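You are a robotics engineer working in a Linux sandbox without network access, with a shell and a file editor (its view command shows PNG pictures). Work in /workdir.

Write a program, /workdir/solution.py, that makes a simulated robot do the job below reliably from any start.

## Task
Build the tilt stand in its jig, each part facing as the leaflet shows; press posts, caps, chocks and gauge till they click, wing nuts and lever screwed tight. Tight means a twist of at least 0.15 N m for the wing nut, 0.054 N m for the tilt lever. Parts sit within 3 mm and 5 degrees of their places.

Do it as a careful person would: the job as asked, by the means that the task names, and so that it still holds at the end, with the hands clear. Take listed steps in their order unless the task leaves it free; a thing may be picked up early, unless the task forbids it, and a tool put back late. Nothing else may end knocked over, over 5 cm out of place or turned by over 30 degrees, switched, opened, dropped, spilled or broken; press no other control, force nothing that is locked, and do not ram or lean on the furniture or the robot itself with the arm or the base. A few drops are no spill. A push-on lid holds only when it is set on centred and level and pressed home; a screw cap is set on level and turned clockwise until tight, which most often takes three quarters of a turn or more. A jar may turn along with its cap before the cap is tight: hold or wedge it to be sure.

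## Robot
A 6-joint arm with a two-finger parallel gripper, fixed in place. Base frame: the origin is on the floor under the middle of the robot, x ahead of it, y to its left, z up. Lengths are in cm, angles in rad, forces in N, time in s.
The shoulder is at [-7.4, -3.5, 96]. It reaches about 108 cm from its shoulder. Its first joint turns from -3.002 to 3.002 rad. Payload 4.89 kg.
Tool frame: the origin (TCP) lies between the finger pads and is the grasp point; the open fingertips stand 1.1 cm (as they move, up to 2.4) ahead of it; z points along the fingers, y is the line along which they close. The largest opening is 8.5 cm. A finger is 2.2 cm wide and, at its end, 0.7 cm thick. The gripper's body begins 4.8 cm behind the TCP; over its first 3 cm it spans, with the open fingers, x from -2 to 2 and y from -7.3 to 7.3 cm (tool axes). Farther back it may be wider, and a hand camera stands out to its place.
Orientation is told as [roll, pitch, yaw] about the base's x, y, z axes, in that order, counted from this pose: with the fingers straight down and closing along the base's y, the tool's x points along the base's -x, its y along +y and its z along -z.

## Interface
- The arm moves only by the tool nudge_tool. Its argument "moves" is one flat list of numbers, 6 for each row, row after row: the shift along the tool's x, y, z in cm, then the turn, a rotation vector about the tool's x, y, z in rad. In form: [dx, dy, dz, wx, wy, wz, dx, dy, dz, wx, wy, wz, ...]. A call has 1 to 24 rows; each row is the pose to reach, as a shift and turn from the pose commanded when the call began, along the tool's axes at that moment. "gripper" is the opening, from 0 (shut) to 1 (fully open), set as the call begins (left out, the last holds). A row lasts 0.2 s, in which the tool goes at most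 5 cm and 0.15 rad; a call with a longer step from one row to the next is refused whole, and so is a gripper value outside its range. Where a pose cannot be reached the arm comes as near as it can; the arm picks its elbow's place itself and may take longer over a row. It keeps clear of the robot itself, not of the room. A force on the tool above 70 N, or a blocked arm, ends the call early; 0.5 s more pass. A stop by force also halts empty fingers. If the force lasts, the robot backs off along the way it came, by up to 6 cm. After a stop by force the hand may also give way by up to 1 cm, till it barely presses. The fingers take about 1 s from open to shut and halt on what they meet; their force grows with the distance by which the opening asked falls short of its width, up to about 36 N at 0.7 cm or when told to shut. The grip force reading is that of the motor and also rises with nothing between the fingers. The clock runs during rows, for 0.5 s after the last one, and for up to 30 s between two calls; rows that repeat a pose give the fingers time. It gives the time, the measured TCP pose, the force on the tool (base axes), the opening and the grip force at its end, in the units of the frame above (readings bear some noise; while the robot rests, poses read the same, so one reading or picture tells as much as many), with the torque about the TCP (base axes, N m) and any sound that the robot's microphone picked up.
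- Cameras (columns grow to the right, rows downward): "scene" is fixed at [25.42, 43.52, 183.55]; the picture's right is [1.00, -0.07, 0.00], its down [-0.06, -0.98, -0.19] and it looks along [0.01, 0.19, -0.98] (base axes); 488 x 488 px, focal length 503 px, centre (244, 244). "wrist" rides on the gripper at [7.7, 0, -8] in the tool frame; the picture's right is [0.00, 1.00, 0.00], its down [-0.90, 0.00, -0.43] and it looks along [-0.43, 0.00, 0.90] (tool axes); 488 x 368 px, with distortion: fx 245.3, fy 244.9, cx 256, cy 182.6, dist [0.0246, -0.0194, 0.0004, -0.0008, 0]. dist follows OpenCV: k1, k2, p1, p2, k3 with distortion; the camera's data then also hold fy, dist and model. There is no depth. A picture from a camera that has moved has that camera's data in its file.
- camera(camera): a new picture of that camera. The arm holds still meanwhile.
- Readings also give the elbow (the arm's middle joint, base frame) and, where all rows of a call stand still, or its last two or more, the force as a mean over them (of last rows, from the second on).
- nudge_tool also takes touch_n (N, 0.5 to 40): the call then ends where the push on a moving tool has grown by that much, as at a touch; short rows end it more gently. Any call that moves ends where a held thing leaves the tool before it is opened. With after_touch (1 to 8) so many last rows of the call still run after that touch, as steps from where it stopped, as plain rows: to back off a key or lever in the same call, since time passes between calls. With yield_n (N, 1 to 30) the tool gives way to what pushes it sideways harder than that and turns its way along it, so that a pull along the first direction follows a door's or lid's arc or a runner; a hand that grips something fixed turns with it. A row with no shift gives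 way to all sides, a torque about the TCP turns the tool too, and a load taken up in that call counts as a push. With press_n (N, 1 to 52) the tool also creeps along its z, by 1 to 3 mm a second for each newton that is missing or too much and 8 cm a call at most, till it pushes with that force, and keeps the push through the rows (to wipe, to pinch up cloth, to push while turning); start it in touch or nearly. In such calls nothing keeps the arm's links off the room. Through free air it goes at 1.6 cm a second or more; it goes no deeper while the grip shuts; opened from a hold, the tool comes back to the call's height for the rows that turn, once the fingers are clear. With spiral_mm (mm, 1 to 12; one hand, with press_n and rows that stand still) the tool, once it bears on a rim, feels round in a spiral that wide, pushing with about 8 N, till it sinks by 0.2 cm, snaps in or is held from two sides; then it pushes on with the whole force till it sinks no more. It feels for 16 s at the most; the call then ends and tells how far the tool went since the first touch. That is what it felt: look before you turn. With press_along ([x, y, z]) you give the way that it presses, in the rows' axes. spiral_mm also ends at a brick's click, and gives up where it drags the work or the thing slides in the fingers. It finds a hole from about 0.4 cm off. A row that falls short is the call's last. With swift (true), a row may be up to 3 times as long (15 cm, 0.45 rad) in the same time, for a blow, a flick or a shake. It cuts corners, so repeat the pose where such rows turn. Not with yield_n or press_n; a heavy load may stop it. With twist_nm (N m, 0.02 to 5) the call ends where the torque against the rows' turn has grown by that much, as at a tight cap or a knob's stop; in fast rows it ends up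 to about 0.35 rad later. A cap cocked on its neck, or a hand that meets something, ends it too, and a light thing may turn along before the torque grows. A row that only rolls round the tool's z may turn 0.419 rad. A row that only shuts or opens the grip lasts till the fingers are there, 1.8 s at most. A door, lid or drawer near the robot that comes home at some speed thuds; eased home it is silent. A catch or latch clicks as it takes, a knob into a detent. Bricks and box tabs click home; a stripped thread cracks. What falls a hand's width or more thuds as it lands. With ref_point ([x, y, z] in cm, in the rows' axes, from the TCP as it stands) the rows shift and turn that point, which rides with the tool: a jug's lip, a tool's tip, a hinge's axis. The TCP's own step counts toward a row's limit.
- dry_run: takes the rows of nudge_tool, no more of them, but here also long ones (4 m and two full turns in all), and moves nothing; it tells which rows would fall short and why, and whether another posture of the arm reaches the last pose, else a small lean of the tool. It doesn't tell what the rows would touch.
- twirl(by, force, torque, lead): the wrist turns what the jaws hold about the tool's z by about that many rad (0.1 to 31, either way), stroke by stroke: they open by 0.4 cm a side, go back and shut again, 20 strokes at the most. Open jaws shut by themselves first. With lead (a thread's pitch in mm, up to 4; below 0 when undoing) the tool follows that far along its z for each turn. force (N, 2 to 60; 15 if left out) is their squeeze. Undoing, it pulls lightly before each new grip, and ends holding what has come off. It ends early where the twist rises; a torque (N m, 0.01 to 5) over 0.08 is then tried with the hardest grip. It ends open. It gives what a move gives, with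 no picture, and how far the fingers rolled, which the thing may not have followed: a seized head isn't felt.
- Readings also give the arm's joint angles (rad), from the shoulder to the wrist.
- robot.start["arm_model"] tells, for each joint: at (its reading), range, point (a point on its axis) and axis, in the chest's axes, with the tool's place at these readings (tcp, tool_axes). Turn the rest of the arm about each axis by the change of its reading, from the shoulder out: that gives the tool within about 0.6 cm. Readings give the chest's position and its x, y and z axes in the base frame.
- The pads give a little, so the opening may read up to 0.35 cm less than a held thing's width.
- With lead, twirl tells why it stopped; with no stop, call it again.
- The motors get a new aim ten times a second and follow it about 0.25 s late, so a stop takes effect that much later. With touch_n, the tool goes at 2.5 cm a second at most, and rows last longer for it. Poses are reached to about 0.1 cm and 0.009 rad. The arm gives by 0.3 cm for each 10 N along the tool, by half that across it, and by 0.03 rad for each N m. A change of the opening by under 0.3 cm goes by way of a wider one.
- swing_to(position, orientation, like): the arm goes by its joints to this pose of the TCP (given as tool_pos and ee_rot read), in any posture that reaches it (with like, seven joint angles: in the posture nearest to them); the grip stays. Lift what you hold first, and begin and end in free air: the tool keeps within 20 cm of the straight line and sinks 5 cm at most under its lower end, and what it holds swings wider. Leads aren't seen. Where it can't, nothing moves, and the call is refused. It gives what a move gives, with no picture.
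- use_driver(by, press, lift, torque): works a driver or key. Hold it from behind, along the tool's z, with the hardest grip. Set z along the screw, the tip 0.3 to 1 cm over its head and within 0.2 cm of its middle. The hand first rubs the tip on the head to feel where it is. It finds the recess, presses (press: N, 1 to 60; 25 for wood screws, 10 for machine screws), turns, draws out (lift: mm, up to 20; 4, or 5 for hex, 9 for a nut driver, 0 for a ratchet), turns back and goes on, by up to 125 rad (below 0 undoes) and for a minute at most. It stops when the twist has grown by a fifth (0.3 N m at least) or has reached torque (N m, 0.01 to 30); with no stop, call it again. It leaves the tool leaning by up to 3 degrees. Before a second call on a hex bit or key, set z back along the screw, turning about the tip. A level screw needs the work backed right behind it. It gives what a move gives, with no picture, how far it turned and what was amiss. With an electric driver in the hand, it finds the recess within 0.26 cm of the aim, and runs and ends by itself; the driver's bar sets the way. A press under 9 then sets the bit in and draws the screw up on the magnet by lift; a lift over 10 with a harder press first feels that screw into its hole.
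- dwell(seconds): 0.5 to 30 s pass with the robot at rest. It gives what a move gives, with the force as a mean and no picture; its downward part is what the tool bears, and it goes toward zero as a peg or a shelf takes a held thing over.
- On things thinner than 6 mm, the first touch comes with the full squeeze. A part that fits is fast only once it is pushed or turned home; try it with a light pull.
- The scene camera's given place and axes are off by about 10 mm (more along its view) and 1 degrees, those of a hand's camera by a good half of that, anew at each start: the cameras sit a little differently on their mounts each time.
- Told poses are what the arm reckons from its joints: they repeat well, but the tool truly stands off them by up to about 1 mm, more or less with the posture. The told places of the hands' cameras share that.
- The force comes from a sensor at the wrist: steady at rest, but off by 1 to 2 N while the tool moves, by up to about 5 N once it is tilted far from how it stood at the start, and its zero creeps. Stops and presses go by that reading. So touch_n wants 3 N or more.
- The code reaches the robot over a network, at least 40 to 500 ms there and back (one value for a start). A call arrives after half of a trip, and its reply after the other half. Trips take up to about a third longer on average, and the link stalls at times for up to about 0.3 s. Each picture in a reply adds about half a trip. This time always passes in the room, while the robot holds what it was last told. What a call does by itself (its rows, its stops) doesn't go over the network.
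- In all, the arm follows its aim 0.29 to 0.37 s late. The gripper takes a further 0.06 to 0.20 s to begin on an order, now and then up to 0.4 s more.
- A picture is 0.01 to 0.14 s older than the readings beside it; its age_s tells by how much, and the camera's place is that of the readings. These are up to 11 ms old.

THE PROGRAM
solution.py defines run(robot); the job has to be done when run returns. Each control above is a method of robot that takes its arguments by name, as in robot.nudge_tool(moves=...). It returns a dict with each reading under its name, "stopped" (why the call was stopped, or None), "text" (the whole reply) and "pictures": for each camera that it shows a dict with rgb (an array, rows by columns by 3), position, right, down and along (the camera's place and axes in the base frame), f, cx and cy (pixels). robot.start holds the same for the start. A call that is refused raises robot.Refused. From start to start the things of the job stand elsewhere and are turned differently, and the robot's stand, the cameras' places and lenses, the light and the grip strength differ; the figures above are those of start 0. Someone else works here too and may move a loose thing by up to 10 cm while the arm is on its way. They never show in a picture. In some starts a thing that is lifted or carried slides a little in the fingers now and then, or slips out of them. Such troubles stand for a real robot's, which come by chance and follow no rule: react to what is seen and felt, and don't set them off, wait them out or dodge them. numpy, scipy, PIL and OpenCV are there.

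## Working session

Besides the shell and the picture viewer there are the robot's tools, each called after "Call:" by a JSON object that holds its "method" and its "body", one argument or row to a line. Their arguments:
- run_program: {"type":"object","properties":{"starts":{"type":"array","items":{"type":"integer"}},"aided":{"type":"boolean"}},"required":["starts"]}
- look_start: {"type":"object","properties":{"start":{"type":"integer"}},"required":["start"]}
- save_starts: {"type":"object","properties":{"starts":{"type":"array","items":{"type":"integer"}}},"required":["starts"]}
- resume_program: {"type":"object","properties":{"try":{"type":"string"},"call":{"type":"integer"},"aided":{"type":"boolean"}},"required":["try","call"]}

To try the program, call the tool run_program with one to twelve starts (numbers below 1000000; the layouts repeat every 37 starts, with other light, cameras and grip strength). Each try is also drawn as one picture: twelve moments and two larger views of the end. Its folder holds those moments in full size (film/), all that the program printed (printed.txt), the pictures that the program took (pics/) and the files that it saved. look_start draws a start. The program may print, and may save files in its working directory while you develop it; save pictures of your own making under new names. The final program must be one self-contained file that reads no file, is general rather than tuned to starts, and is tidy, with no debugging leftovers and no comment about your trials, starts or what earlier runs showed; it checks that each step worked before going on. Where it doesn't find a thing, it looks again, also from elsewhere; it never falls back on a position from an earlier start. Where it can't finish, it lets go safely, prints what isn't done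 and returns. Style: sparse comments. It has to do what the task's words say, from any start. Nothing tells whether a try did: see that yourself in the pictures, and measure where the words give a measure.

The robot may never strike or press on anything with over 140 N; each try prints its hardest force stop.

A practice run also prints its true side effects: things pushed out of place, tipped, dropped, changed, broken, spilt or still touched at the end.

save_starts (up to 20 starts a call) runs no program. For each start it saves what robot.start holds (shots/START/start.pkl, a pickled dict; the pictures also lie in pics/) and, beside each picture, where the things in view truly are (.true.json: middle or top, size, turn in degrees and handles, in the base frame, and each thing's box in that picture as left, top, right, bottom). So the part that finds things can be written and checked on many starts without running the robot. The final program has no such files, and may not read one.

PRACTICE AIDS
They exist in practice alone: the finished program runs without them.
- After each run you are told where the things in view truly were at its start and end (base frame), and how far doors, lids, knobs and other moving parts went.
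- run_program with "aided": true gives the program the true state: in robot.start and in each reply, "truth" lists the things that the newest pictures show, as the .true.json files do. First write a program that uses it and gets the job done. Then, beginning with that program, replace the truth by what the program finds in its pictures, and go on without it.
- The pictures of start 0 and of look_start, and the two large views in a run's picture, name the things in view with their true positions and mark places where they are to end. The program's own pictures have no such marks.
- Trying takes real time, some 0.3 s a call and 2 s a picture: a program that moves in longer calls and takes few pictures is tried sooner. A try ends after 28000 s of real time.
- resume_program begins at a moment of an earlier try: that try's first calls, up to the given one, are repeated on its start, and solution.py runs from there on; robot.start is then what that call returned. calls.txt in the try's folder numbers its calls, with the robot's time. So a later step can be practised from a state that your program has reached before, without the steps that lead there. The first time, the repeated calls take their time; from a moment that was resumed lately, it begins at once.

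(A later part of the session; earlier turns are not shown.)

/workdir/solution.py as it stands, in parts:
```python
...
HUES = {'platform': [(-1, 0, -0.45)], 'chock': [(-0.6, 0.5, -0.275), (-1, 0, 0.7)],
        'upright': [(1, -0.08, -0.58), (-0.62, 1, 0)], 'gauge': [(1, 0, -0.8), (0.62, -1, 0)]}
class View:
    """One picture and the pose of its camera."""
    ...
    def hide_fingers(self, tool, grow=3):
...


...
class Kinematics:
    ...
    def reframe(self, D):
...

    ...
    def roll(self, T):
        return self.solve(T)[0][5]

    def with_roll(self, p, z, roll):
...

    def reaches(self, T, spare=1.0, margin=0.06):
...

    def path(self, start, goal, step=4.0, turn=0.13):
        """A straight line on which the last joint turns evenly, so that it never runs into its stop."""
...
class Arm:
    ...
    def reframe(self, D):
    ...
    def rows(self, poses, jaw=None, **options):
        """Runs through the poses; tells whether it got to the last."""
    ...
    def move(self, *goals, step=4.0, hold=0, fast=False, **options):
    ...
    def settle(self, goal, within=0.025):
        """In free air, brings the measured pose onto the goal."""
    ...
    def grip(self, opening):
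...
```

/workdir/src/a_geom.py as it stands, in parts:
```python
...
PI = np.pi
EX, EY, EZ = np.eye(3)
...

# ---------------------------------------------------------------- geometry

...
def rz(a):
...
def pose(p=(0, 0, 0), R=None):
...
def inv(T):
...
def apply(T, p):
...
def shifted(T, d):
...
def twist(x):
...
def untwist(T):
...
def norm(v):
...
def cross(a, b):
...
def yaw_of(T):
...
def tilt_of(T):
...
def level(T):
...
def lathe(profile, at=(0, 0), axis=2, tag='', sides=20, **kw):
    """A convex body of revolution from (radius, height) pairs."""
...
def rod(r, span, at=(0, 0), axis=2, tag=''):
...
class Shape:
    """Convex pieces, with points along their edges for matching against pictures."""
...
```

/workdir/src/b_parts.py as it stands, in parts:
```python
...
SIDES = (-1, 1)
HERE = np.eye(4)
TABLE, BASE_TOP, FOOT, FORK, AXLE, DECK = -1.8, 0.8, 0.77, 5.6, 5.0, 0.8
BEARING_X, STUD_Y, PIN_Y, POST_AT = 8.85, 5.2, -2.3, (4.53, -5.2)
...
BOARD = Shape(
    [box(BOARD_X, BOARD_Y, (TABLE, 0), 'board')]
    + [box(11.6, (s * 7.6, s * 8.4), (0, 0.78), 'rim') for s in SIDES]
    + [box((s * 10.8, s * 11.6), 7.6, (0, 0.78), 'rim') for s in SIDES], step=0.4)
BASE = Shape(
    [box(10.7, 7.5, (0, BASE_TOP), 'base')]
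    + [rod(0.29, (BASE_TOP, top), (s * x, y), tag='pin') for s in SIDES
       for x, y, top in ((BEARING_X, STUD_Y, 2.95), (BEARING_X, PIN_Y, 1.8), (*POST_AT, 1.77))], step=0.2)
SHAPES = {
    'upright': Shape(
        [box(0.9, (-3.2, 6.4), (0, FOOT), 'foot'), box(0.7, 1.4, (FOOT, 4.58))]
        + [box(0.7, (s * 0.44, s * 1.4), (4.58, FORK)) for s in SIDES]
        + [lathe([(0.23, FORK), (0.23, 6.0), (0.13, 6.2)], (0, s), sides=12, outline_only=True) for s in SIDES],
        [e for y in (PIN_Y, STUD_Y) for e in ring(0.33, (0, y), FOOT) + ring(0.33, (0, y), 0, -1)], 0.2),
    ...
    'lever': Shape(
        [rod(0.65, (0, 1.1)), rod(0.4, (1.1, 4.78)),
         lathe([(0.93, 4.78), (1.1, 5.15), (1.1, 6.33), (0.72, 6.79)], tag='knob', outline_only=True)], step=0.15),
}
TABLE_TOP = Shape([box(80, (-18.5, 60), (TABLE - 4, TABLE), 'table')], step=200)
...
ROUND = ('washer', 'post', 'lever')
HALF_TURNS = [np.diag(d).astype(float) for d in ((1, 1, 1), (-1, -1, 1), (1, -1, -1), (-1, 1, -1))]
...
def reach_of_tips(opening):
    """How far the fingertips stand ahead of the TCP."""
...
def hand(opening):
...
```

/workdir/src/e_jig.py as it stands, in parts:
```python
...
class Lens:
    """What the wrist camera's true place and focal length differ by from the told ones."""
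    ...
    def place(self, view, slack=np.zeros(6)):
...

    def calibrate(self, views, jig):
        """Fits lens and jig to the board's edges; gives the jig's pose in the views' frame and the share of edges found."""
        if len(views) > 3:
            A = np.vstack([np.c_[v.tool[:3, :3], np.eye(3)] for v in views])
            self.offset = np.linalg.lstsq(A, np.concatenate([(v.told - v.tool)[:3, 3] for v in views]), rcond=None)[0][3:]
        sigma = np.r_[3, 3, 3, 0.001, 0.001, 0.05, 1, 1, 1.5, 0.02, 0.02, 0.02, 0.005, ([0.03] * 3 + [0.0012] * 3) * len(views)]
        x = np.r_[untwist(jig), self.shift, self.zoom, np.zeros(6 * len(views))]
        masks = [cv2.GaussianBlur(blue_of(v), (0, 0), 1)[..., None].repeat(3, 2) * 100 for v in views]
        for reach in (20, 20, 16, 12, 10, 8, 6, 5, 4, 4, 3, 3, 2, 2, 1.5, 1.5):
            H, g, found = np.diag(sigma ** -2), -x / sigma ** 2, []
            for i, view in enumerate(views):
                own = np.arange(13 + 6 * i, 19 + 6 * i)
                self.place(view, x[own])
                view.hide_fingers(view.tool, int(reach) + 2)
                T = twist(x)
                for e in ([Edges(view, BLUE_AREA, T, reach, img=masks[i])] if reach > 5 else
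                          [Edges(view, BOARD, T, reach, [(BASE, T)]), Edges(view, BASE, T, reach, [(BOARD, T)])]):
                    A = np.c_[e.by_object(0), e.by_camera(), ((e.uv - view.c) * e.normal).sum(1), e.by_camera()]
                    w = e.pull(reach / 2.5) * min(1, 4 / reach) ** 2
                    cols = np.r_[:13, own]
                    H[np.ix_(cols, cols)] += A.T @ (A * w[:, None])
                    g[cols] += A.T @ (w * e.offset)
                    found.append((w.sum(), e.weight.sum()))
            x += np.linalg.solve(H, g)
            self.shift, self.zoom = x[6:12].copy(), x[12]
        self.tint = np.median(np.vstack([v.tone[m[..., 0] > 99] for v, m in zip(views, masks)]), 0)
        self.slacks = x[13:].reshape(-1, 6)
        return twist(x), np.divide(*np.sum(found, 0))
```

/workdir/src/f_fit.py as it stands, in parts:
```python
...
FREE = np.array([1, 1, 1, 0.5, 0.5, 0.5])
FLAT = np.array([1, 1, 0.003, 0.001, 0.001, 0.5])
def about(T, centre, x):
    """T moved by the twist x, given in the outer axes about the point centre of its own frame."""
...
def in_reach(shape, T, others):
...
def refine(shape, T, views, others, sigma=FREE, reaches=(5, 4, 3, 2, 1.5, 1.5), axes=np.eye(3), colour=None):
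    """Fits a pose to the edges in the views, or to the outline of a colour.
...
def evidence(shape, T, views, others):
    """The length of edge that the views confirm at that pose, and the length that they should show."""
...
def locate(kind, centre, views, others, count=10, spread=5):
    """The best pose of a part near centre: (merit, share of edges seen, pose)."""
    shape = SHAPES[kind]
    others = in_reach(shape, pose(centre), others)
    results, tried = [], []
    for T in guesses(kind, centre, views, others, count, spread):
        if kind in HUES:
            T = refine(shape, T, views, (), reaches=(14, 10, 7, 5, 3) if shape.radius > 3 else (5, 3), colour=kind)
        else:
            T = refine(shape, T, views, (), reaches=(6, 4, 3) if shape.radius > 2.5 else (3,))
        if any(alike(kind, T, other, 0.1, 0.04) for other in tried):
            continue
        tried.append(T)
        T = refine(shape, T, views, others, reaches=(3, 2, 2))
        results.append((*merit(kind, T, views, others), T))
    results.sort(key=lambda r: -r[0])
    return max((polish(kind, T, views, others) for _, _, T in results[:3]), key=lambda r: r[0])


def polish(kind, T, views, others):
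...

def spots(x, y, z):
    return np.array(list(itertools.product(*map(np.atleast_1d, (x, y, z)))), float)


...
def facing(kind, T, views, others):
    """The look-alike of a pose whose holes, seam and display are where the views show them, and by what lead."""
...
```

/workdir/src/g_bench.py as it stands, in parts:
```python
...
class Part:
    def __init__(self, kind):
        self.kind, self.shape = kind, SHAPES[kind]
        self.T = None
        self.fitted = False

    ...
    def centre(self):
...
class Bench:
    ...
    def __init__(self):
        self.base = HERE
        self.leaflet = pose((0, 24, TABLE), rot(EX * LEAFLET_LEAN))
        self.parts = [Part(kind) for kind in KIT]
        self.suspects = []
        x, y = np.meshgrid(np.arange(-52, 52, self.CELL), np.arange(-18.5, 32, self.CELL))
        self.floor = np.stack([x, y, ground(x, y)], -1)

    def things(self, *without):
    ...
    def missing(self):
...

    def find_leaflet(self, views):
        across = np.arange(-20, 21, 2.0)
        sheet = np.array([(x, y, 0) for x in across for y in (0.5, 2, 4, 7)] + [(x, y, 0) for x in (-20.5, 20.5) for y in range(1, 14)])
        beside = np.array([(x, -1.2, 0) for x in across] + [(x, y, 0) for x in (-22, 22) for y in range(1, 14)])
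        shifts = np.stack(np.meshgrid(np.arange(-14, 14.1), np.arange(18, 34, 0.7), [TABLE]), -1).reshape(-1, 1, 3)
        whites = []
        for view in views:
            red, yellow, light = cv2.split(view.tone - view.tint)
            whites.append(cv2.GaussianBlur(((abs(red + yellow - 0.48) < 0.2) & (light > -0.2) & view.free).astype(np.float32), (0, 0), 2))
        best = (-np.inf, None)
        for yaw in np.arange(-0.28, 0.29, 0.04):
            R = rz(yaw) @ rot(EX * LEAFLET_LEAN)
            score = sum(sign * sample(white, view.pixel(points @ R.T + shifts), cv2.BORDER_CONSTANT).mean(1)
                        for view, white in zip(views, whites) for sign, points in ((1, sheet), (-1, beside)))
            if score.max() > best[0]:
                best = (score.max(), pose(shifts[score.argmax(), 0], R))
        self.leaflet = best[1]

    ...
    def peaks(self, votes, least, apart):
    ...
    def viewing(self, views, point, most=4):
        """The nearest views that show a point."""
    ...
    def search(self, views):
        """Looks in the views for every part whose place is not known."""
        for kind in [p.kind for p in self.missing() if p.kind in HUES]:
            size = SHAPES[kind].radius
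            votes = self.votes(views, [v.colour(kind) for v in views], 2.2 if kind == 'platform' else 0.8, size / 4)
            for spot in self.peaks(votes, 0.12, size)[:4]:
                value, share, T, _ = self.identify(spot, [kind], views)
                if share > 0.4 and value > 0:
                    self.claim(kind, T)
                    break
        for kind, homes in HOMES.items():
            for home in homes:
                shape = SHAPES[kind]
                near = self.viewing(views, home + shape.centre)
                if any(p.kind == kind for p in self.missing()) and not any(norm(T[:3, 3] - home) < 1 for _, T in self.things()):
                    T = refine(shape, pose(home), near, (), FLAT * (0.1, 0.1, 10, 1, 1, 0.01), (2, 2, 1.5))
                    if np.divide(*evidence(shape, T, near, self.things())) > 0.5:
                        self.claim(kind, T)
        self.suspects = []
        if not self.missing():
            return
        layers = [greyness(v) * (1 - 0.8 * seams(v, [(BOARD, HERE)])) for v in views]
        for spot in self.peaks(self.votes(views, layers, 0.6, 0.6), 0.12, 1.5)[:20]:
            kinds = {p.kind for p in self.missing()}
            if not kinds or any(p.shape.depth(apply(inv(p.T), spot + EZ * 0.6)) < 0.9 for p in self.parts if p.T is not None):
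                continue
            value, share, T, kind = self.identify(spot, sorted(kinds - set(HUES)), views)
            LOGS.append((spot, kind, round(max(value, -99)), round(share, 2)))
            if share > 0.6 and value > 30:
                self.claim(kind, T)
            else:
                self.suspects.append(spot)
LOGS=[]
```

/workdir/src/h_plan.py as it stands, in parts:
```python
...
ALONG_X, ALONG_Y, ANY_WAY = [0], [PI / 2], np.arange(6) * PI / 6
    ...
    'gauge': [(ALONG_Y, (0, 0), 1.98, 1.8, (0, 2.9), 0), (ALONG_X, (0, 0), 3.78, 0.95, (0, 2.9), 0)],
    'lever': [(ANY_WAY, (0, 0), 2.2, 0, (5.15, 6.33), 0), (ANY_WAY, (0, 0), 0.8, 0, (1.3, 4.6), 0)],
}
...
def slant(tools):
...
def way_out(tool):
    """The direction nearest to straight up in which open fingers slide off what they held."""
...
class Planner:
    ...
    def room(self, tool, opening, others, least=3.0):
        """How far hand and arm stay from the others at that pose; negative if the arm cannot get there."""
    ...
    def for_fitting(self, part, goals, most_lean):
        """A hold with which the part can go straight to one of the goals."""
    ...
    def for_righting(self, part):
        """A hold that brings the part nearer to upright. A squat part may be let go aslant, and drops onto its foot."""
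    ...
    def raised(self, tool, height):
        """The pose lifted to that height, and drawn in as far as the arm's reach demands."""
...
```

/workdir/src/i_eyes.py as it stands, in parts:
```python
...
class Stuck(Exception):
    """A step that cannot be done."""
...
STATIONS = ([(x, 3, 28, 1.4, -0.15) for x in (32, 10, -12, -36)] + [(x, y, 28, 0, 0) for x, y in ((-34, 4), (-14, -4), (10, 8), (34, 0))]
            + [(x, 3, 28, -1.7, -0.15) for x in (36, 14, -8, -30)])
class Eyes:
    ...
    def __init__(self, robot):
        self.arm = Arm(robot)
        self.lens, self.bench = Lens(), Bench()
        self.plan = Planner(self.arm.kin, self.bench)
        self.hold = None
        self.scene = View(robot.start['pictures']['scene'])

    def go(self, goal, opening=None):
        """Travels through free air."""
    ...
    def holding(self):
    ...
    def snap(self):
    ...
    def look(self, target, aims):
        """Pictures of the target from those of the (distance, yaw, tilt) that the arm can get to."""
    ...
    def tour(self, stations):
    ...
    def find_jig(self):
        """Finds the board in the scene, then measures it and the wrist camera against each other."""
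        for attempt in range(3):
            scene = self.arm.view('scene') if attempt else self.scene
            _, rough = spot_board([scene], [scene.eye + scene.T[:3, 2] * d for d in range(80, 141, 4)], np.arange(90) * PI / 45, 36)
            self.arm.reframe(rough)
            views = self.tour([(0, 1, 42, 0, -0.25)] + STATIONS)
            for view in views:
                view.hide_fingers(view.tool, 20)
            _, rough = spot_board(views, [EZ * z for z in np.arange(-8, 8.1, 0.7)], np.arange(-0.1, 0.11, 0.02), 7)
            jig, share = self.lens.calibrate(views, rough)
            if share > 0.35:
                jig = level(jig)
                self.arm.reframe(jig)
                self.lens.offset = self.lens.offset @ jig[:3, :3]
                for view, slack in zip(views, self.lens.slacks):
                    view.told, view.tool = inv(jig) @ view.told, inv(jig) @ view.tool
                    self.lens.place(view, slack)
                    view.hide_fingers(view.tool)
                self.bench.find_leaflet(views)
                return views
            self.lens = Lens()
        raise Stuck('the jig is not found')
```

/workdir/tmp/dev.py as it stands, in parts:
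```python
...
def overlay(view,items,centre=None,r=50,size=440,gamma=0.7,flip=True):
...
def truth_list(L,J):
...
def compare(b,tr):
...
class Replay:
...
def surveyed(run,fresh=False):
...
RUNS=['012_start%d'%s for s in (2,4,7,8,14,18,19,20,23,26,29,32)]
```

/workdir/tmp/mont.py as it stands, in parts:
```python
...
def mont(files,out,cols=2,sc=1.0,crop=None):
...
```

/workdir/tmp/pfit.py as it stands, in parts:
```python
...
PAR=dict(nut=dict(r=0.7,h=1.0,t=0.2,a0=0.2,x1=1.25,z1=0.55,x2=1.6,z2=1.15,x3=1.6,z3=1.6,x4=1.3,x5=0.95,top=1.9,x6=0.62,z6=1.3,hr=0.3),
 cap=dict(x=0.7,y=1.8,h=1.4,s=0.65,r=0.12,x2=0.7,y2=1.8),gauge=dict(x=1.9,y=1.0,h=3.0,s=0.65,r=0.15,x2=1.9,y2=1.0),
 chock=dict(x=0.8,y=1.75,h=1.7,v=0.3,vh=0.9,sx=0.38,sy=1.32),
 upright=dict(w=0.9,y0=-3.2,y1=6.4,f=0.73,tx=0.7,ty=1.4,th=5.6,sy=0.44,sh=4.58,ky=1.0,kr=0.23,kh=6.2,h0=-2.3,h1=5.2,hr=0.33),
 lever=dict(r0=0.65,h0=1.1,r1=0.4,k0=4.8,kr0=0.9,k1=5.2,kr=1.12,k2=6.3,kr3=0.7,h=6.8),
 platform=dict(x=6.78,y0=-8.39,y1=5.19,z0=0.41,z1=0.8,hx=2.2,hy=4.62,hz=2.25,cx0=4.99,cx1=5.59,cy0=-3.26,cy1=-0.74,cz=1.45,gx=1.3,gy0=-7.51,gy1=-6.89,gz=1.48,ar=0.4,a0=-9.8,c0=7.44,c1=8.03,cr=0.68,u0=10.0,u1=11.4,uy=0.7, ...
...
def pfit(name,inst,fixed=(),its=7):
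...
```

View /workdir/tmp/a.png

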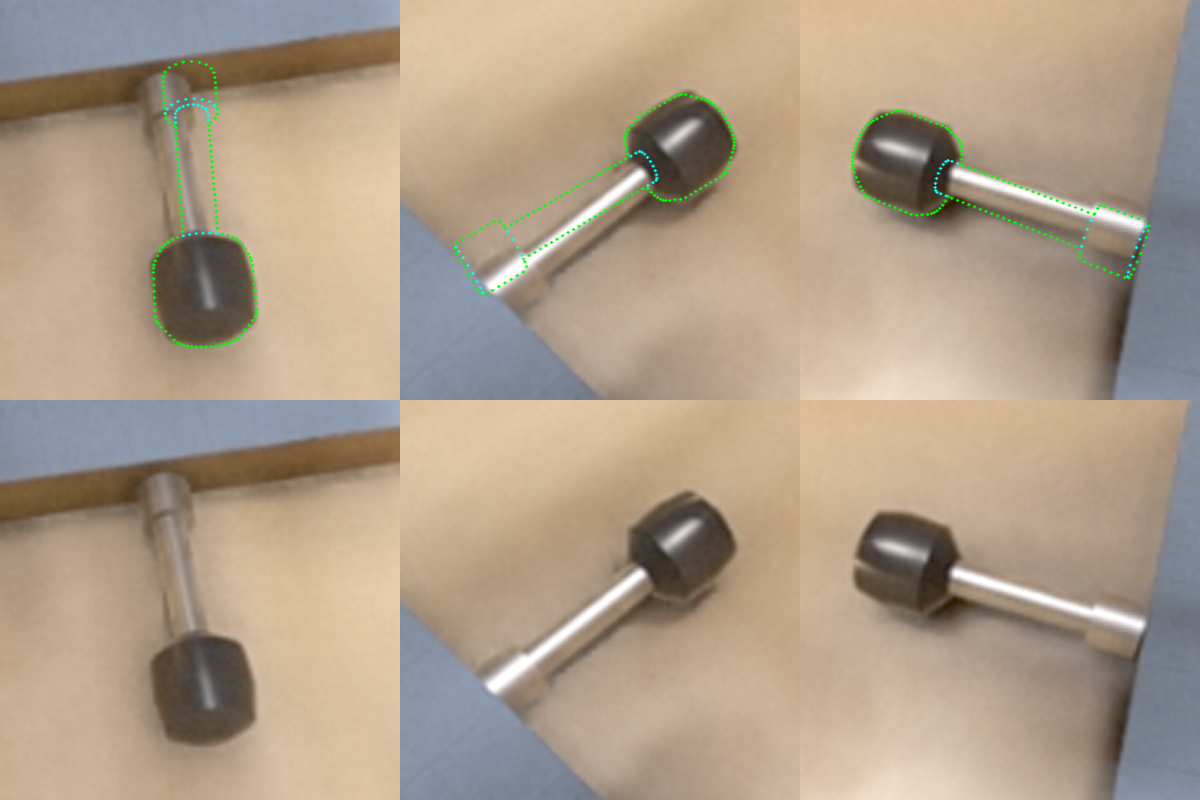

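```bash
cd /workdir && python3 - <<'E'
s=open('/workdir/src/f_fit.py').read()
s=s.replace('''    return max((polish(kind, T, views, others) for _, _, T in results[:3]), key=lambda r: r[0])
''','''    best = max((polish(kind, T, views, others) for _, _, T in results[:3]), key=lambda r: r[0])
    if 0.4 < best[1] < 0.7 and kind in ('lever', 'post'):
        # a shiny stem shows false edges along its highlights
        for end, way in itertools.product((0.5, shape.hi[2] - 1), np.arange(8) * PI / 4):
            T = about(best[2], EZ * end, np.r_[0, 0, 0, best[2][:3, :3] @ rz(way) @ EX * 0.11])
            results.append(polish(kind, T, views, others))
    return max([best] + results[len(tried):], key=lambda r: r[0])
''')
open('/workdir/src/f_fit.py','w').write(s)
E
cat > tmp/t2.py <<'E'
exec(open('/workdir/tmp/dev.py').read()); exec(open('/workdir/tmp/pfit.py').read())
FIX=[(BOARD,HERE),(BASE,HERE),(TABLE_TOP,HERE)]
ims=[]; inst=[]
for r in RUNS:
    e,V,L=surveyed(r)
    c,tl=[(c,t) for n,c,t in truth_list(L,e.arm.frame) if n=='lever'][0]
    W=e.bench.viewing(V,c,4); m,sh,T=locate('lever',c,W,e.bench.things())
    print(r,round(m),round(sh,2),apply(T,SHAPES['lever'].centre)-c,np.degrees(tilt_of(T)).round(),tl)
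    inst.append((T,W,FREE*0.1 if tl else FLAT))
PAR['lever']=dict(r0=0.65,h0=1.1,r1=0.4,k0=4.65,kr0=0.45,k1=5.0,kr1=0.98,kr=1.12,k2=5.7,kr3=0.95,k3=6.6,kr4=0.45,h=6.8)
def mk(name,**o):
    d=dict(PAR[name]); d.update(o); p=type('p',(),d)
    return Shape([rod(p.r0,(0,p.h0)),rod(p.r1,(p.h0,p.k0)),lathe([(p.kr0,p.k0),(p.kr1,p.k1),(p.kr,p.k2),(p.kr3,p.k3),(p.kr4,p.h)],outline_only=True)],step=0.1)
s,inst=pfit('lever',inst,fixed=('k2',))
for T,W,_ in inst[3:7]: ims+=[overlay(v,[(s,T)],apply(T,s.centre),50,300,0.6) for v in W[:3]]
mont(ims,'tmp/a.png',6)
E
time python3 tmp/t2.py
```

```text
012_start2 111 0.77 [ 0.011 -0.048  0.153] 0.0 0
012_start4 65 0.73 [ 0.008 -0.038 -0.006] 0.0 0
012_start7 69 0.74 [-0.034 -0.007 -0.188] 1.0 0
012_start8 95 0.78 [ 0.056 -0.052 -0.148] 0.0 0
012_start14 91 0.83 [-0.147  0.056  0.068] 0.0 0
012_start18 134 0.7 [ 0.011  0.043 -0.049] 85.0 84
012_start19 67 0.8 [0.048 0.033 0.014] 0.0 0
012_start20 85 0.79 [ 0.087 -0.016  0.076] 0.0 0
012_start23 91 0.82 [ 0.019 -0.013 -0.138] 0.0 0
012_start26 103 0.78 [ 0.005  0.004 -0.036] 0.0 0
012_start29 103 0.82 [ 0.032 -0.06   0.019] 0.0 0
012_start32 117 0.77 [ 0.099  0.021 -0.132] 0.0 0
lever 12 0.21 {'r0': 0.65, 'h0': 1.11, 'r1': 0.39, 'k0': 4.61, 'kr0': 0.45, 'k1': 4.91, 'kr1': 1.07, 'kr': 1.11, 'k2': 5.7, 'kr3': 0.99, 'k3': 6.52, 'kr4': 0.44, 'h': 6.77}
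real	0m12.251s
user	0m15.638s
sys	0m0.426s
```

```bash
cd /workdir && cat > build.sh <<'E'
#!/bin/bash
cd /workdir
if [ "$1" = final ]; then cat src/[a-w]_*.py | grep -v '#dbg$' > solution.py; else cat src/[a-w]_*.py src/x_dev.py ${1:-src/y_dev.py} > solution.py; fi
python3 -m py_compile solution.py; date
E
python3 - <<'E'
import re
def sub(f,a,b):
    s=open('/workdir/src/'+f).read(); assert a in s,(f,a); open('/workdir/src/'+f,'w').write(s.replace(a,b))
sub('b_parts.py',"""rod(0.4, (1.1, 4.78)),
         lathe([(0.93, 4.78), (1.1, 5.15), (1.1, 6.33), (0.72, 6.79)], tag='knob', outline_only=True)]""","""rod(0.39, (1.1, 4.62)),
         lathe([(0.45, 4.62), (1.07, 4.91), (1.11, 5.7), (0.99, 6.52), (0.44, 6.78)], outline_only=True)]""")
sub('h_plan.py',"(ANY_WAY, (0, 0), 2.2, 0, (5.15, 6.33), 0), (ANY_WAY, (0, 0), 0.8, 0, (1.3, 4.6), 0)","(ANY_WAY, (0, 0), 2.22, 0, (4.9, 6.3), 0.3), (ANY_WAY, (0, 0), 0.78, 0, (1.3, 4.4), 0)")
sub('g_bench.py',"            LOGS.append((spot, kind, round(max(value, -99)), round(share, 2)))\n","            say('spot', spot[:2], kind, round(max(value, -99)), round(share, 2), level=2) #dbg\n")
sub('g_bench.py',"LOGS=[]\n","""
    def review(self, views, *without):
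        \"\"\"Forgets the loose parts that are no longer where they were, and looks for the missing ones.\"\"\"
        for part in self.parts:
            if part.T is not None and not part.fitted and part not in without:
                near, others = self.viewing(views, part.centre), self.things(part)
                found, due = evidence(part.shape, refine(part.shape, part.T, near, others, FREE / 8, (3, 2)), near, others)
                if len(near) > 1 and due > 40 and found < 0.38 * due:
                    say('gone', part.kind, part.centre, found, due) #dbg
                    part.T = None
        if self.missing():
            self.search(views)
""")
sub('g_bench.py',"""            for spot in self.peaks(votes, 0.12, size)[:4]:""","""            for spot in self.peaks(votes, 0.12, size)[:3]:""")
sub('g_bench.py',"""                if any(p.kind == kind for p in self.missing()) and not any(norm(T[:3, 3] - home) < 1 for _, T in self.things()):""","""                if len(near) > 1 and any(p.kind == kind for p in self.missing()) and not any(norm(T[:3, 3] - home) < 1 for _, T in self.things()):""")
sub('g_bench.py',"""        self.suspects = []
        if not self.missing():
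            return
""","""        if all(p.kind in HUES for p in self.missing()):
            return
""")
sub('g_bench.py',"""            kinds = {p.kind for p in self.missing()}
""","""            kinds = {p.kind for p in self.missing()} - set(HUES)
""")
sub('g_bench.py',"sorted(kinds - set(HUES))","sorted(kinds)")
sub('g_bench.py',"""            else:
                self.suspects.append(spot)
""","""            elif value > 5 and all(norm(spot - other) > 3 for _, other in self.suspects):
                self.suspects.append((value, spot))
""")
sub('e_jig.py',"def calibrate(self, views, jig):","def calibrate(self, views, jig, height_known=False):")
sub('e_jig.py',"sigma = np.r_[3, 3, 3, 0.001","sigma = np.r_[3, 3, 0.01 if height_known else 3, 0.001")
sub('e_jig.py',"for reach in (20, 20, 16, 12, 10, 8, 6, 5, 4, 4, 3, 3, 2, 2, 1.5, 1.5):","for reach in (20, 20, 16, 12, 10, 8, 6, 5, 4, 4, 3, 3, 2, 2, 1.5, 1.5)[9 * height_known:]:")
s=open('/workdir/src/i_eyes.py').read()
a=s.index("            if share > 0.35:")
s=s[:a]+'''            if share > 0.35:
                self.adopt(jig, views)
                self.bench.find_leaflet(views)
                self.bench.search(views)
                self.adopt(pose(EZ * self.sound_base()), views)
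                self.adopt(self.lens.calibrate(views, HERE, height_known=True)[0], views)
                return
            self.lens = Lens()
        raise Stuck('the jig is not found')

    def adopt(self, jig, views):
        jig = level(jig)
        self.arm.reframe(jig)
        self.lens.offset = self.lens.offset @ jig[:3, :3]
        for view, slack in zip(views, self.lens.slacks):
            view.told, view.tool = inv(jig) @ view.told, inv(jig) @ view.tool
            self.lens.place(view, slack)
            view.hide_fingers(view.tool)

    def sound_base(self):
        """By how much the base stands higher than the pictures make out, felt with the fingertips."""
        arm = self.arm
        for x, y in ((0, 0), (-3, 2), (3, 2)):
            tool = arm.kin.with_roll(np.array([x, y, BASE_TOP + reach_of_tips(0)]), -EZ, 0)
            if self.plan.room(shifted(tool, EZ), 0, self.bench.things()) > 0.9 and self.go(shifted(tool, EZ * 0.8), 0):
                touched = not arm.move(shifted(tool, -EZ * 0.5), step=0.1, touch_n=3)
                rise = arm.T[2, 3] - tool[2, 3]
                say('sound', touched, rise, arm.force) #dbg
                arm.move(shifted(tool, EZ * 2))
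                if touched and abs(rise) < 0.4:
                    return rise
        return 0.0

    def circle(self, centre, radius=2.0):
        """Close pictures of a place from three sides."""
        x, y, _ = centre - self.arm.kin.origin
        distance = 16.5 + radius
        return self.look(centre, [(distance, np.arctan2(y, x) - PI / 2 + turn, 0.05) for turn in (-2.1, 0, 2.1)])

    def inspect(self, part):
        """Measures a loose part from close by; tells whether it is there."""
        views = self.circle(part.centre, part.shape.radius)
        others = self.bench.things(part)
        best = polish(part.kind, refine(part.shape, part.T, views, others, reaches=(5, 3)), views, others)
        if best[1] < 0.72 and len(views) > 1:
            best = max(best, locate(part.kind, part.centre, views, others), key=lambda r: r[0])
        there = best[1] > 0.52 and best[0] > 15
        part.T, lead = facing(part.kind, best[2], views, others) if there else (None, 0)
        if there and part.kind in ROUND:
            part.T = laid_true(part.kind, part.T)
        say('inspect', part.kind, round(best[0]), round(best[1], 2), lead, *((part.centre, tilt_of(part.T)) if there else ())) #dbg
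        self.bench.review(views, part)
        return there

    def hunt(self, kind):
        """Looks for a part of that kind: at doubtful spots, all over the bench, and again from other places."""
        bench = self.bench
        for stations in ([], STATIONS, [(x + 8 * np.sign(x), y + 5 * side, 24, yaw, tilt) for side in SIDES for x, y, _, yaw, tilt in STATIONS]):
            if stations:
                bench.review(self.tour(stations))
            for _ in range(4):
                if not any(p.kind == kind for p in bench.missing()) or not bench.suspects:
                    break
                bench.suspects.sort(key=lambda s: s[0])
                bench.review(self.circle(bench.suspects.pop()[1] + EZ))
            if bench.loose(kind):
                return
        raise Stuck(f'no {kind} is found')
'''
s=s.replace("        self.scene = View(robot.start['pictures']['scene'])\n","        self.scene = View(robot.start['pictures']['scene'])\n")
open('/workdir/src/i_eyes.py','w').write(s)
sub('g_bench.py',"    def find_leaflet(","""    def loose(self, kind):
        return [p for p in self.parts if p.kind == kind and p.T is not None and not p.fitted]

    def find_leaflet(""")
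sub('f_fit.py',"def spots(x, y, z):",'''def laid_true(kind, T):
    """The pose of a round part, spun so that its y axis is level; a washer's upper face counts as its top."""
    if kind == 'washer' and T[2, 2] < 0:
        T = T @ pose(2 * SHAPES[kind].centre, HALF_TURNS[2])
    return T @ pose(R=rz(np.arctan2(T[2, 1], T[2, 0]))) if tilt_of(T) > 0.02 else T


def spots(x, y, z):''')
sub('a_geom.py',"# ---------------------------------------------------------------- geometry","def say(*a, **k): pass #dbg\n# ---------------------------------------------------------------- geometry")
E
cat > src/j_job.py <<'E'


# ---------------------------------------------------------------- the job

class Slot:
    """Where a part belongs. Coming down, it first meets its host entry above that place."""

    def __init__(self, name, kind, at, entry, joint, host=None):
        self.name, self.kind, self.at, self.entry, self.joint, self.host = name, kind, pose(at), entry, joint, host
        self.part = None

    @property
    def turns(self):
        count = 12 if self.kind in ROUND + ('nut',) else 2 if self.kind in ('cap', 'chock') else 1
        return [pose(R=rz(2 * PI * k / count)) for k in range(count)]


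def leaflet():
    """The slots in the order of the leaflet's steps."""
    sides = (('left', -1), ('right', 1))
    uprights = [Slot(f'{side} upright', 'upright', (s * BEARING_X, 0, BASE_TOP), 2.15, 'set') for side, s in sides]
    platform = Slot('platform', 'platform', (0, 0, BASE_TOP + AXLE), 1.6, 'set')
    return [*uprights,
            *(Slot(f'{side} washer', 'washer', (s * BEARING_X, STUD_Y, BASE_TOP + FOOT), 1.38, 'drop') for side, s in sides),
            *(Slot(f'{side} wing nut', 'nut', (s * BEARING_X, STUD_Y, BASE_TOP + FOOT + 0.3), 1.08, 'screw') for side, s in sides),
            *(Slot(f'{side} post', 'post', (s * POST_AT[0], POST_AT[1], BASE_TOP), 0.97, 'snap') for side, s in sides),
            platform,
            *(Slot(f'{side} cap', 'cap', (0, 0, FORK), 0.6, 'snap', host) for (side, _), host in zip(sides, uprights)),
            *(Slot(f'{side} chock', 'chock', (s * 5.29, -2, DECK), 0.65, 'snap', platform) for side, s in sides),
            Slot('gauge', 'gauge', (0, -7.2, DECK), 0.68, 'snap', platform),
            Slot('lever', 'lever', (10.7, 0, 0.67), 1.06, 'screw', platform)]


TIGHT = {'nut': 0.22, 'lever': 0.09}
PITCH, ROLL = 0.1, 2.95
ABOVE = 3.5


class Job(Eyes):
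    def __init__(self, robot):
        super().__init__(robot)
        self.slots = leaflet()

    def host(self, slot):
        return (slot.host.part.shape, slot.host.part.T) if slot.host else (BASE, self.bench.base)

    def goals(self, slot):
        seat = shifted(self.host(slot)[1] @ slot.at, EZ * 0.45 * (slot.joint == 'drop'))
        return [seat @ turn for turn in slot.turns]

    # -------- handling

    def pick(self, hold):
        """Takes hold of a part, after a last look at it from above; tells whether it is in the hand."""
        arm, part = self.arm, hold.part
        away = way_out(part.T @ hold.G)
        if not self.go(shifted(part.T @ hold.G, away * ABOVE), hold.opening):
            return False
        view, others = self.snap(), self.bench.things(part)
        T = refine(part.shape, part.T, [view], others, [0.08, 0.08, 0.025, 0.004, 0.004, 0.02], (3, 2, 1.5))
        found, due = evidence(part.shape, T, [view], others)
        say('last look', untwist(inv(part.T) @ T), round(found), round(due)) #dbg
        if due > 12 and found < 0.4 * due:
            return False
        part.T = T
        tool = T @ hold.G
        arm.settle(shifted(tool, away * (ABOVE - 0.5)), 0.08)
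        if arm.move(tool, step=0.5, hold=1, touch_n=5):
            arm.settle(tool, 0.04)
        x, _, z, _, pitch, _ = untwist(inv(tool) @ arm.T)
        if np.hypot(x, z) < 0.15:
            arm.grip(0)
            say('grip', part.kind, hold.width, arm.opening, x, z, arm.force) #dbg
            if hold.width - 0.4 < arm.opening < hold.width + 0.2:
                hold.G = hold.G @ twist([x, 0, z, 0, pitch, 0])
                self.hold = hold
                arm.move(shifted(arm.aim, EZ * 2.5), step=1.2)
                return self.still_held()
            arm.grip(hold.opening)
        say('pick failed', x, z, arm.force) #dbg
        arm.move(shifted(arm.aim, away * ABOVE))
        return False

    def still_held(self):
        """Whether the part is in the fingers; if it has slipped out, it is looked for below."""
        if self.holding():
            return True
        say('LOST', self.hold.part.kind, self.arm.opening, self.arm.T[:3, 3]) #dbg
        part, self.hold = self.hold.part, None
        x, y, _ = apply(self.arm.T @ inv(self.hold_was.G), part.shape.centre)
        part.T = None
        self.arm.move(self.plan.raised(self.arm.T, 14))
        self.bench.review(self.circle(np.array([x, y, 1.0]), 7))
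        return False

    def carry(self, tool):
        self.go(tool)
        return self.still_held()

    def let_go(self):
        arm, hold = self.arm, self.hold
        hold.part.T = arm.T @ inv(hold.G)
        self.hold = None
        arm.grip(hold.release)
        arm.move(shifted(arm.aim, way_out(arm.T) * ABOVE), step=1.2)

    def feel(self, view, others, slack=0.04):
        """Measures in a picture how the part sits in the fingers; slack is the doubt about its height."""
        hold = self.hold
        shape, tool = hold.part.shape, view.tool
        T = tool @ inv(hold.G)
        view.free[:] = True
        others = in_reach(shape, T, others) + [(hand(view.opening), tool)]
        axes = np.c_[cross(tool[:3, 1], way_out(tool)), tool[:3, 1], way_out(tool)]

        def fit(start, sigma):
            U = refine(shape, start, [view], others, sigma, (4, 3, 2, 1.5), axes)
            found, due = evidence(shape, U, [view], others)
            return found - 0.3 * due, found / due, U

        best = fit(T, [0.1, 0.05, slack, 0.006, 0.03, 0.006])
        moved = norm(apply(best[2], shape.centre) - apply(T, shape.centre))
        if best[1] < 0.6 or moved > 0.15:
            pads = apply(hold.G, EZ * (reach_of_tips(hold.width) - 0.5))
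            for drop, swing in itertools.product((0, 0.2, 0.45, 0.7, 1.0), (0, -0.15, 0.15, -0.35, 0.35)):
                other = fit(about(T, pads, np.r_[-drop * axes[:, 2], swing * axes[:, 1]]), [0.06, 0.05, max(slack, 0.1), 0.006, 0.1, 0.006])
                if other[0] > best[0] + 0.03 * abs(best[0]):
                    best = other
        say('feel', round(best[0]), round(best[1], 2), untwist(inv(T) @ best[2])) #dbg
        if best[1] > 0.4:
            hold.G = inv(best[2]) @ tool
        view.hide_fingers(tool)
        return best[1] > 0.4

    def set_down(self):
        """Sets the held part down at its goal on the board."""
        arm, hold = self.arm, self.hold
        if not self.carry(shifted(hold.goal @ hold.G, EZ * 1.8)):
            return
        self.feel(self.snap(), self.bench.things(hold.part))
        tool = hold.goal @ hold.G
        if not arm.kin.reaches(tool, 0.3):
            tool = shifted(arm.T, -EZ * 1.8)
        arm.settle(shifted(tool, EZ * 0.8), 0.06)
        arm.move(shifted(arm.aim, -EZ * 1.8), step=0.15, touch_n=3)
        say('set down', (arm.T - tool)[2, 3], arm.force) #dbg
        if self.still_held():
            self.let_go()

    def fetch(self, slot):
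        """Gets a part for the slot into the hand, setting it upright or moving it about first if need be."""
        bench, plan = self.bench, self.plan
        for _ in range(12):
            if not bench.loose(slot.kind):
                self.hunt(slot.kind)
            part = min(bench.loose(slot.kind), key=lambda p: tilt_of(p.T) + p.setbacks + 0.01 * norm(p.centre - self.goals(slot)[0][:3, 3]))
            if not self.inspect(part):
                continue
            direct = plan.for_fitting(part, self.goals(slot), MOST_LEAN[slot.kind])
            hold = direct or plan.for_righting(part)
            if hold: say('plan', bool(direct), hold.width, hold.opening, hold.release, 'value', hold.value, 'slant', slant(part.T @ hold.G), slant(hold.goal @ hold.G), 'G', hold.G[:3, 3], 'to', hold.goal[:3, 3], tilt_of(hold.goal)) #dbg
            self.hold_was = hold
            if hold is None or not self.pick(hold):
                part.setbacks += 1
            elif direct:
                return
            else:
                self.set_down()
        raise Stuck(f'no hold on a {slot.kind}')

    # -------- fitting

    def line_up(self, slot, slack=0.04):
        """The pose at which the held part is home, from one picture of it and its host."""
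        hold = self.hold
        view, (shape, T) = self.snap(), self.host(slot)
        things = self.bench.things(hold.part)
        self.feel(view, things, slack)
        others = [(s, U) for s, U in things if U is not T or s is not shape] + [(hold.part.shape, view.tool @ inv(hold.G))]
        seen = refine(shape, T, [view], others, [0.1, 0.1, 0.03, 0.001, 0.001, 0.005], (4, 3, 2, 1.5))
        say('host', untwist(inv(T) @ seen), np.round(evidence(shape, seen, [view], others))) #dbg
        return seen @ inv(T) @ hold.goal

    def height(self, goal):
        return (self.arm.T @ inv(self.hold.G) - goal)[2, 3]

    def press(self, force, rows=5, **options):
        arm = self.arm
        arm.rows([arm.aim] * rows, press_n=force, press_along=[float(v) for v in -arm.aim[2, :3]], **options)

    def insert(self, slot):
        """Brings the held part onto its pins; tells whether it went on."""
        arm, hold = self.arm, self.hold
        entry = slot.entry - (hold.goal - self.host(slot)[1] @ slot.at)[2, 3]
        if slot.joint == 'screw':
            hold.goal = hold.goal @ pose(R=rz(arm.kin.roll(hold.goal @ hold.G) + ROLL))
        if not self.carry(shifted(hold.goal @ hold.G, EZ * (entry + 0.7))):
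            return False
        for attempt in range(4):
            goal = self.line_up(slot)
            arm.settle(shifted(goal @ hold.G, EZ * (entry + 0.3)))
            arm.move(shifted(arm.aim, -EZ * (entry + 0.3 + 0.2 * (slot.joint != 'drop'))), step=0.12, touch_n=4)
            say('down', attempt, self.height(goal), entry, arm.force) #dbg
            if not self.still_held():
                return False
            if attempt and self.height(goal) > entry - 0.25:
                self.press(10, spiral_mm=2)
                say('spiral', self.height(goal), arm.force, (arm.T - goal @ hold.G)[:2, 3]) #dbg
            if {'snap': self.snap_in, 'screw': self.screw_on}.get(slot.joint, self.is_down)(slot, goal):
                return True
            arm.move(shifted(arm.aim, EZ * (entry + 0.5 - self.height(goal))), step=1, hold=1)
            if not self.still_held():
                return False
        return False

    def is_down(self, slot, goal):
        if slot.joint == 'set' and 0.12 < self.height(goal) < slot.entry - 0.3:
            self.press(10, spiral_mm=1.5)
            say('spiral', self.height(goal), self.arm.force) #dbg
        return self.height(goal) < 0.25

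    def snap_in(self, slot, goal):
        clicks = self.arm.clicks
        for force in (15, 30, 45):
            self.press(force)
            say('press', force, self.height(goal), self.arm.force, self.arm.clicks - clicks) #dbg
            if self.arm.clicks > clicks or self.height(goal) > slot.entry - 0.15 and force > 20:
                break
        return self.arm.clicks > clicks

    def screw_on(self, slot, goal):
        """Starts the thread under a light push, then runs the part down stroke by stroke until it is tight."""
        arm, kin, hold = self.arm, self.arm.kin, self.hold
        lift, opening = (1.2, 2.4) if slot.kind == 'nut' else (0, hold.width + 0.8)

        def turned(start, angle, step, feed=PITCH):
            return [start @ pose(EZ * feed * a / (2 * PI), rz(a)) for a in np.linspace(0, angle, int(np.ceil(abs(angle) / step)) + 1)[1:]]

        def regrip(back):
            up = arm.aim @ pose(-EZ * lift)
            rolls = turned(up, -back, 0.41, 0)
            arm.rows([arm.aim, up] + rolls + [rolls[-1] @ pose(EZ * lift)] * 2, jaw=opening)
            arm.grip(0)

        arm.rows(turned(arm.aim, ROLL - kin.roll(arm.aim), 0.3, 0), press_n=4)
        say('started', self.height(goal), arm.force, arm.torque) #dbg
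        if self.height(goal) > slot.entry - 0.15:
            return False
        for stroke in range(12):
            regrip(2 * ROLL)
            arm.rows(turned(arm.aim, ROLL - kin.roll(arm.aim), 0.3), twist_nm=0.5 * TIGHT[slot.kind])
            say('stroke', stroke, arm.stopped, kin.roll(arm.T), self.height(goal), arm.opening, arm.force, arm.torque) #dbg
            if arm.stopped:
                break
        for _ in range(12):
            if abs(arm.torque[2]) > TIGHT[slot.kind]:
                return True
            if kin.roll(arm.aim) > ROLL - 0.1:
                regrip(PI)
            arm.rows(turned(arm.aim, 0.07, 0.03) + turned(arm.aim, 0.07, 1))
            say('tighten', kin.roll(arm.T), arm.force, arm.torque) #dbg
        return False

    def fit(self, slot):
        for _ in range(3):
            self.fetch(slot)
            part = self.hold.part
            done = self.insert(slot)
            if self.hold:
                if not done:
                    raise Stuck('insertion failed')
                self.let_go()
            if done:
                slot.part, part.fitted = part, True
                seat = self.host(slot)[1] @ slot.at
                T = pose(seat[:3, 3], rz(yaw_of(part.T)))
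                view = self.snap()
                others = self.bench.things(part)
                part.T = refine(part.shape, T, [view], others, [0.08, 0.08, 0.1, 0.005, 0.005, 0.02])
                say('FITTED', slot.name, untwist(inv(T) @ part.T), np.round(evidence(part.shape, part.T, [view], others)), level=0) #dbg
                return
        raise Stuck('it does not go on')

    def run(self):
        try:
            self.find_jig()
            for slot in self.slots:
                self.fit(slot)
        except Stuck as reason:
            print(f'Stopped: {reason}. Not done:', ', '.join(slot.name for slot in self.slots if slot.part is None))


MOST_LEAN = dict(upright=0.3, washer=0.14, nut=0, post=0.3, platform=0.8, cap=0.4, chock=0.4, gauge=0.4, lever=0)


def run(robot):
    Job(robot).run()
E
sed -i 's/        self.fitted = False/        self.fitted = False\n        self.setbacks = 0/' src/g_bench.py
cat > src/x_dev.py <<'E'


import pickle,time,json,traceback
LOG=[]; NOTES=[]; SPY=[]
class Spy:
    def __init__(s,r): s.r=r; s.start=r.start; s.Refused=r.Refused; s.last=r.start; LOG.append(('start',r.start)); s.tag=''; s.n=0; SPY.append(s); s.t0=time.time()
    def __getattr__(s,name):
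        def f(**kw):
            o=getattr(s.r,name)(**kw); s.n+=1
            if name=='camera': LOG.append(('cam:'+s.tag,dict(o,_last=s.last,_n=s.n)))
            else:
                LOG.append((name,dict(o,_kw=kw,_n=s.n)))
                if 'tool_pos' in o: s.last=o
                ex=[l for l in o['text'].split('\n') if not l.startswith(KNOWN)]
                if ex: say('   >',' | '.join(ex)[:200],level=2)
            return o
        return f
def fmt(x):
    if isinstance(x,np.ndarray): return '['+' '.join(fmt(v) for v in x)+']'
    return f'{x:.3f}'.rstrip('0').rstrip('.') if isinstance(x,(float,np.floating)) else str(x)
def say(*a,level=1):
    s=SPY[0]; line=f"{s.n} t{s.last['clock']:.0f} "+' '.join(map(fmt,a)); NOTES.append(line)
    if level<0: print(line)
def save_log():
    open('notes.txt','w').write('\n'.join(NOTES)+'\n'); pickle.dump(LOG,open('log.pkl','wb'))
def jig_from_truth(T):
    b=[t for t in T if t['name']=='stand base']
    if b: return pose(np.r_[b[0]['centre'][:2],75.8],rz(np.radians(b[0]['yaw'])))
    ps=[t for t in T if t['name']=='rest post']; R=rz(np.radians(ps[0]['yaw']))
    p=min(ps,key=lambda t:(R.T@t['centre'])[0]); o=np.array(p['centre'])-R@[16,-9,0]; o[2]=75.8
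    return pose(o,R)
KNOWN=('clock','tool_pos','ee_rot','force','torque','opening','gripper_force','joint angles','elbow','joints allow','chest','mean force')
E
cat > src/y_dev.py <<'E'
def run(robot):
    robot=Spy(robot); job=Job(robot)
    try: job.run()
    except Exception: NOTES.append(traceback.format_exc()); print(NOTES[-1][-400:])
    finally: print('cpu',round(time.process_time()),'real',round(time.time()-robot.t0)); save_log()
E
./build.sh && cat > tmp/t.py <<'E'
exec(open('/workdir/tmp/dev.py').read())
exec(open('/workdir/src/x_dev.py').read().split('def fmt')[1].split('def say')[0].join(['def fmt','']))
def scene(r):
    f=f'/workdir/tmp/bench_{r}.pkl'
    e,V,L=surveyed(r); j=Job(Replay(r)); j.arm.reframe(e.arm.frame); j.bench.leaflet=e.bench.leaflet; b=j.bench
    if not os.path.exists(f):
        b.search([v for v in V if v.tag=='survey']); print(r,compare(b,truth_list(L,e.arm.frame)))
        for p in b.parts:
            if p.T is not None:
                p.T=facing(p.kind,p.T,b.viewing(V,p.centre,6),b.things(p))[0]
                if p.kind in ROUND: p.T=laid_true(p.kind,p.T)
        pickle.dump([p.T for p in b.parts],open(f,'wb'))
    for p,T in zip(b.parts,pickle.load(open(f,'rb'))): p.T=T
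    return j
for r in (RUNS if len(sys.argv)<2 else ['012_start'+a for a in sys.argv[1:]]):
    j=scene(r); b=j.bench; out=[]; T0=time.time()
    for slot in j.slots:
        if not b.loose(slot.kind): out.append('NONE '+slot.name); break
        p=min(b.loose(slot.kind),key=lambda p:tilt_of(p.T))
        for k in range(4):
            t0=time.time(); d=j.plan.for_fitting(p,j.goals(slot),MOST_LEAN[slot.kind]); h=d or j.plan.for_righting(p)
            if not h: out.append(f'FAIL {slot.name} {fmt(p.centre.round(1))} t{tilt_of(p.T):.2f}'); break
            if not d or h.value<-1.2 and slot.kind!='washer' or slant(p.T@h.G)>0.1 or time.time()-t0>3 or len(sys.argv)>1: out.append(f"{'' if d else 'RE '}{slot.kind} w{h.width} o{h.opening-h.width:.1f} v{h.value:.1f} s{slant(p.T@h.G):.2f}>{slant(h.goal@h.G):.2f} t{tilt_of(p.T):.2f}>{tilt_of(h.goal):.2f} {time.time()-t0:.0f}s"+(f' G{fmt(h.G[:3,3].round(2))}' if len(sys.argv)>1 else ''))
            if d: break
            p.T=h.goal if tilt_of(h.goal)>1 else pose(h.goal[:3,3]*(1,1,0),rz(yaw_of(h.goal)))
        p.T=j.host(slot)[1]@slot.at; p.fitted=True; slot.part=p
    print(r,f'{time.time()-T0:.0f}s',' | '.join(out))
E
time python3 tmp/t.py 2 14
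```

```text
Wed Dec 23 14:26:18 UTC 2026
012_start2 []
012_start2 14s upright w1.4 o1.2 v0.3 s0.00>0.00 t0.00>0.00 1s G[0 -0 5.87] | upright w1.4 o1.2 v0.3 s0.00>0.00 t0.00>0.00 0s G[0 -0 5.87] | washer w1.8 o1.2 v-1.9 s0.00>0.00 t0.00>0.00 3s G[0 0 2.26] | washer w1.8 o1.2 v-1.8 s0.00>0.00 t0.00>0.00 3s G[0 0 2.26] | nut w0.4 o1.2 v-0.0 s0.00>0.00 t0.00>0.00 1s G[-0 0 3.86] | nut w0.4 o1.2 v-0.0 s0.00>0.00 t0.00>0.00 0s G[-0 0 3.86] | post w1.29 o1.2 v-0.1 s0.00>0.00 t0.00>0.00 1s G[0 0 5.65] | post w1.29 o1.2 v-0.1 s0.00>0.00 t0.00>0.00 0s G[0 0 5.65] | platform w0.57 o1.2 v0.2 s0.13>0.13 t0.00>0.00 1s G[-0.28 4.9 3.66] | cap w1.38 o1.2 v-0.2 s0.00>0.00 t0.00>0.00 1s G[0 -0 2.88] | cap w3.58 o1.2 v-0.4 s0.00>0.00 t0.00>0.00 0s G[0 0 2.61] | chock w1.6 o1.2 v-1.3 s0.13>0.13 t0.00>0.00 2s G[0 1.12 3] | chock w1.6 o1.2 v-0.6 s0.64>0.00 t0.64>0.00 0s G[0 -0 3.03] | gauge w3.78 o1.2 v0.1 s0.00>0.00 t0.00>0.00 1s G[0 -0 3.01] | lever w2.22 o1.2 v-0.1 s0.00>0.00 t0.00>0.00 1s G[0 0 6.89]
012_start14 []
012_start14 10s upright w1.4 o1.2 v0.3 s0.00>0.00 t0.00>0.00 0s G[0 -0 6.22] | upright w1.4 o1.2 v0.3 s0.00>0.00 t0.00>0.00 0s G[0 -0 6.22] | washer w1.8 o1.2 v-1.8 s0.00>0.00 t0.00>0.00 3s G[0 0 2.26] | washer w1.8 o1.2 v-1.8 s0.00>0.00 t0.00>0.00 3s G[0 0 2.26] | nut w0.4 o1.2 v-0.0 s0.00>0.00 t0.00>0.00 0s G[-0 0 3.86] | nut w0.4 o0.7 v-0.7 s0.00>0.00 t0.00>0.00 0s G[-0 0 3.86] | post w1.29 o1.2 v-0.1 s0.00>0.00 t0.00>0.00 0s G[0 0 4.95] | post w1.29 o1.2 v-0.1 s0.00>0.00 t0.00>0.00 0s G[0 0 4.95] | platform w0.62 o2.2 v-0.7 s0.13>0.13 t0.00>0.00 0s G[-0.32 -7.2 3.54] | cap w1.38 o1.2 v-0.2 s0.00>0.00 t0.00>0.00 0s G[0 -0 2.88] | cap w1.38 o1.2 v-1.3 s0.65>0.00 t0.65>0.00 3s G[0 -0 3.53] | chock w1.6 o1.2 v-0.2 s0.00>0.00 t0.00>0.00 0s G[0 -0 2.77] | chock w1.6 o1.2 v-0.2 s0.00>0.00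 t0.00>0.00 0s G[0 -0 2.77] | gauge w3.78 o1.2 v0.1 s0.00>0.00 t0.00>0.00 0s G[0 -0 3.01] | RE lever w2.22 o1.2 v-0.1 s0.26>0.26 t0.00>0.00 0s G[0.36 -0.21 7.16] | lever w2.22 o1.2 v-0.1 s0.00>0.00 t0.00>0.00 0s G[0 0 6.89]
real	0m49.277s
user	0m48.623s
sys	0m0.984s
```

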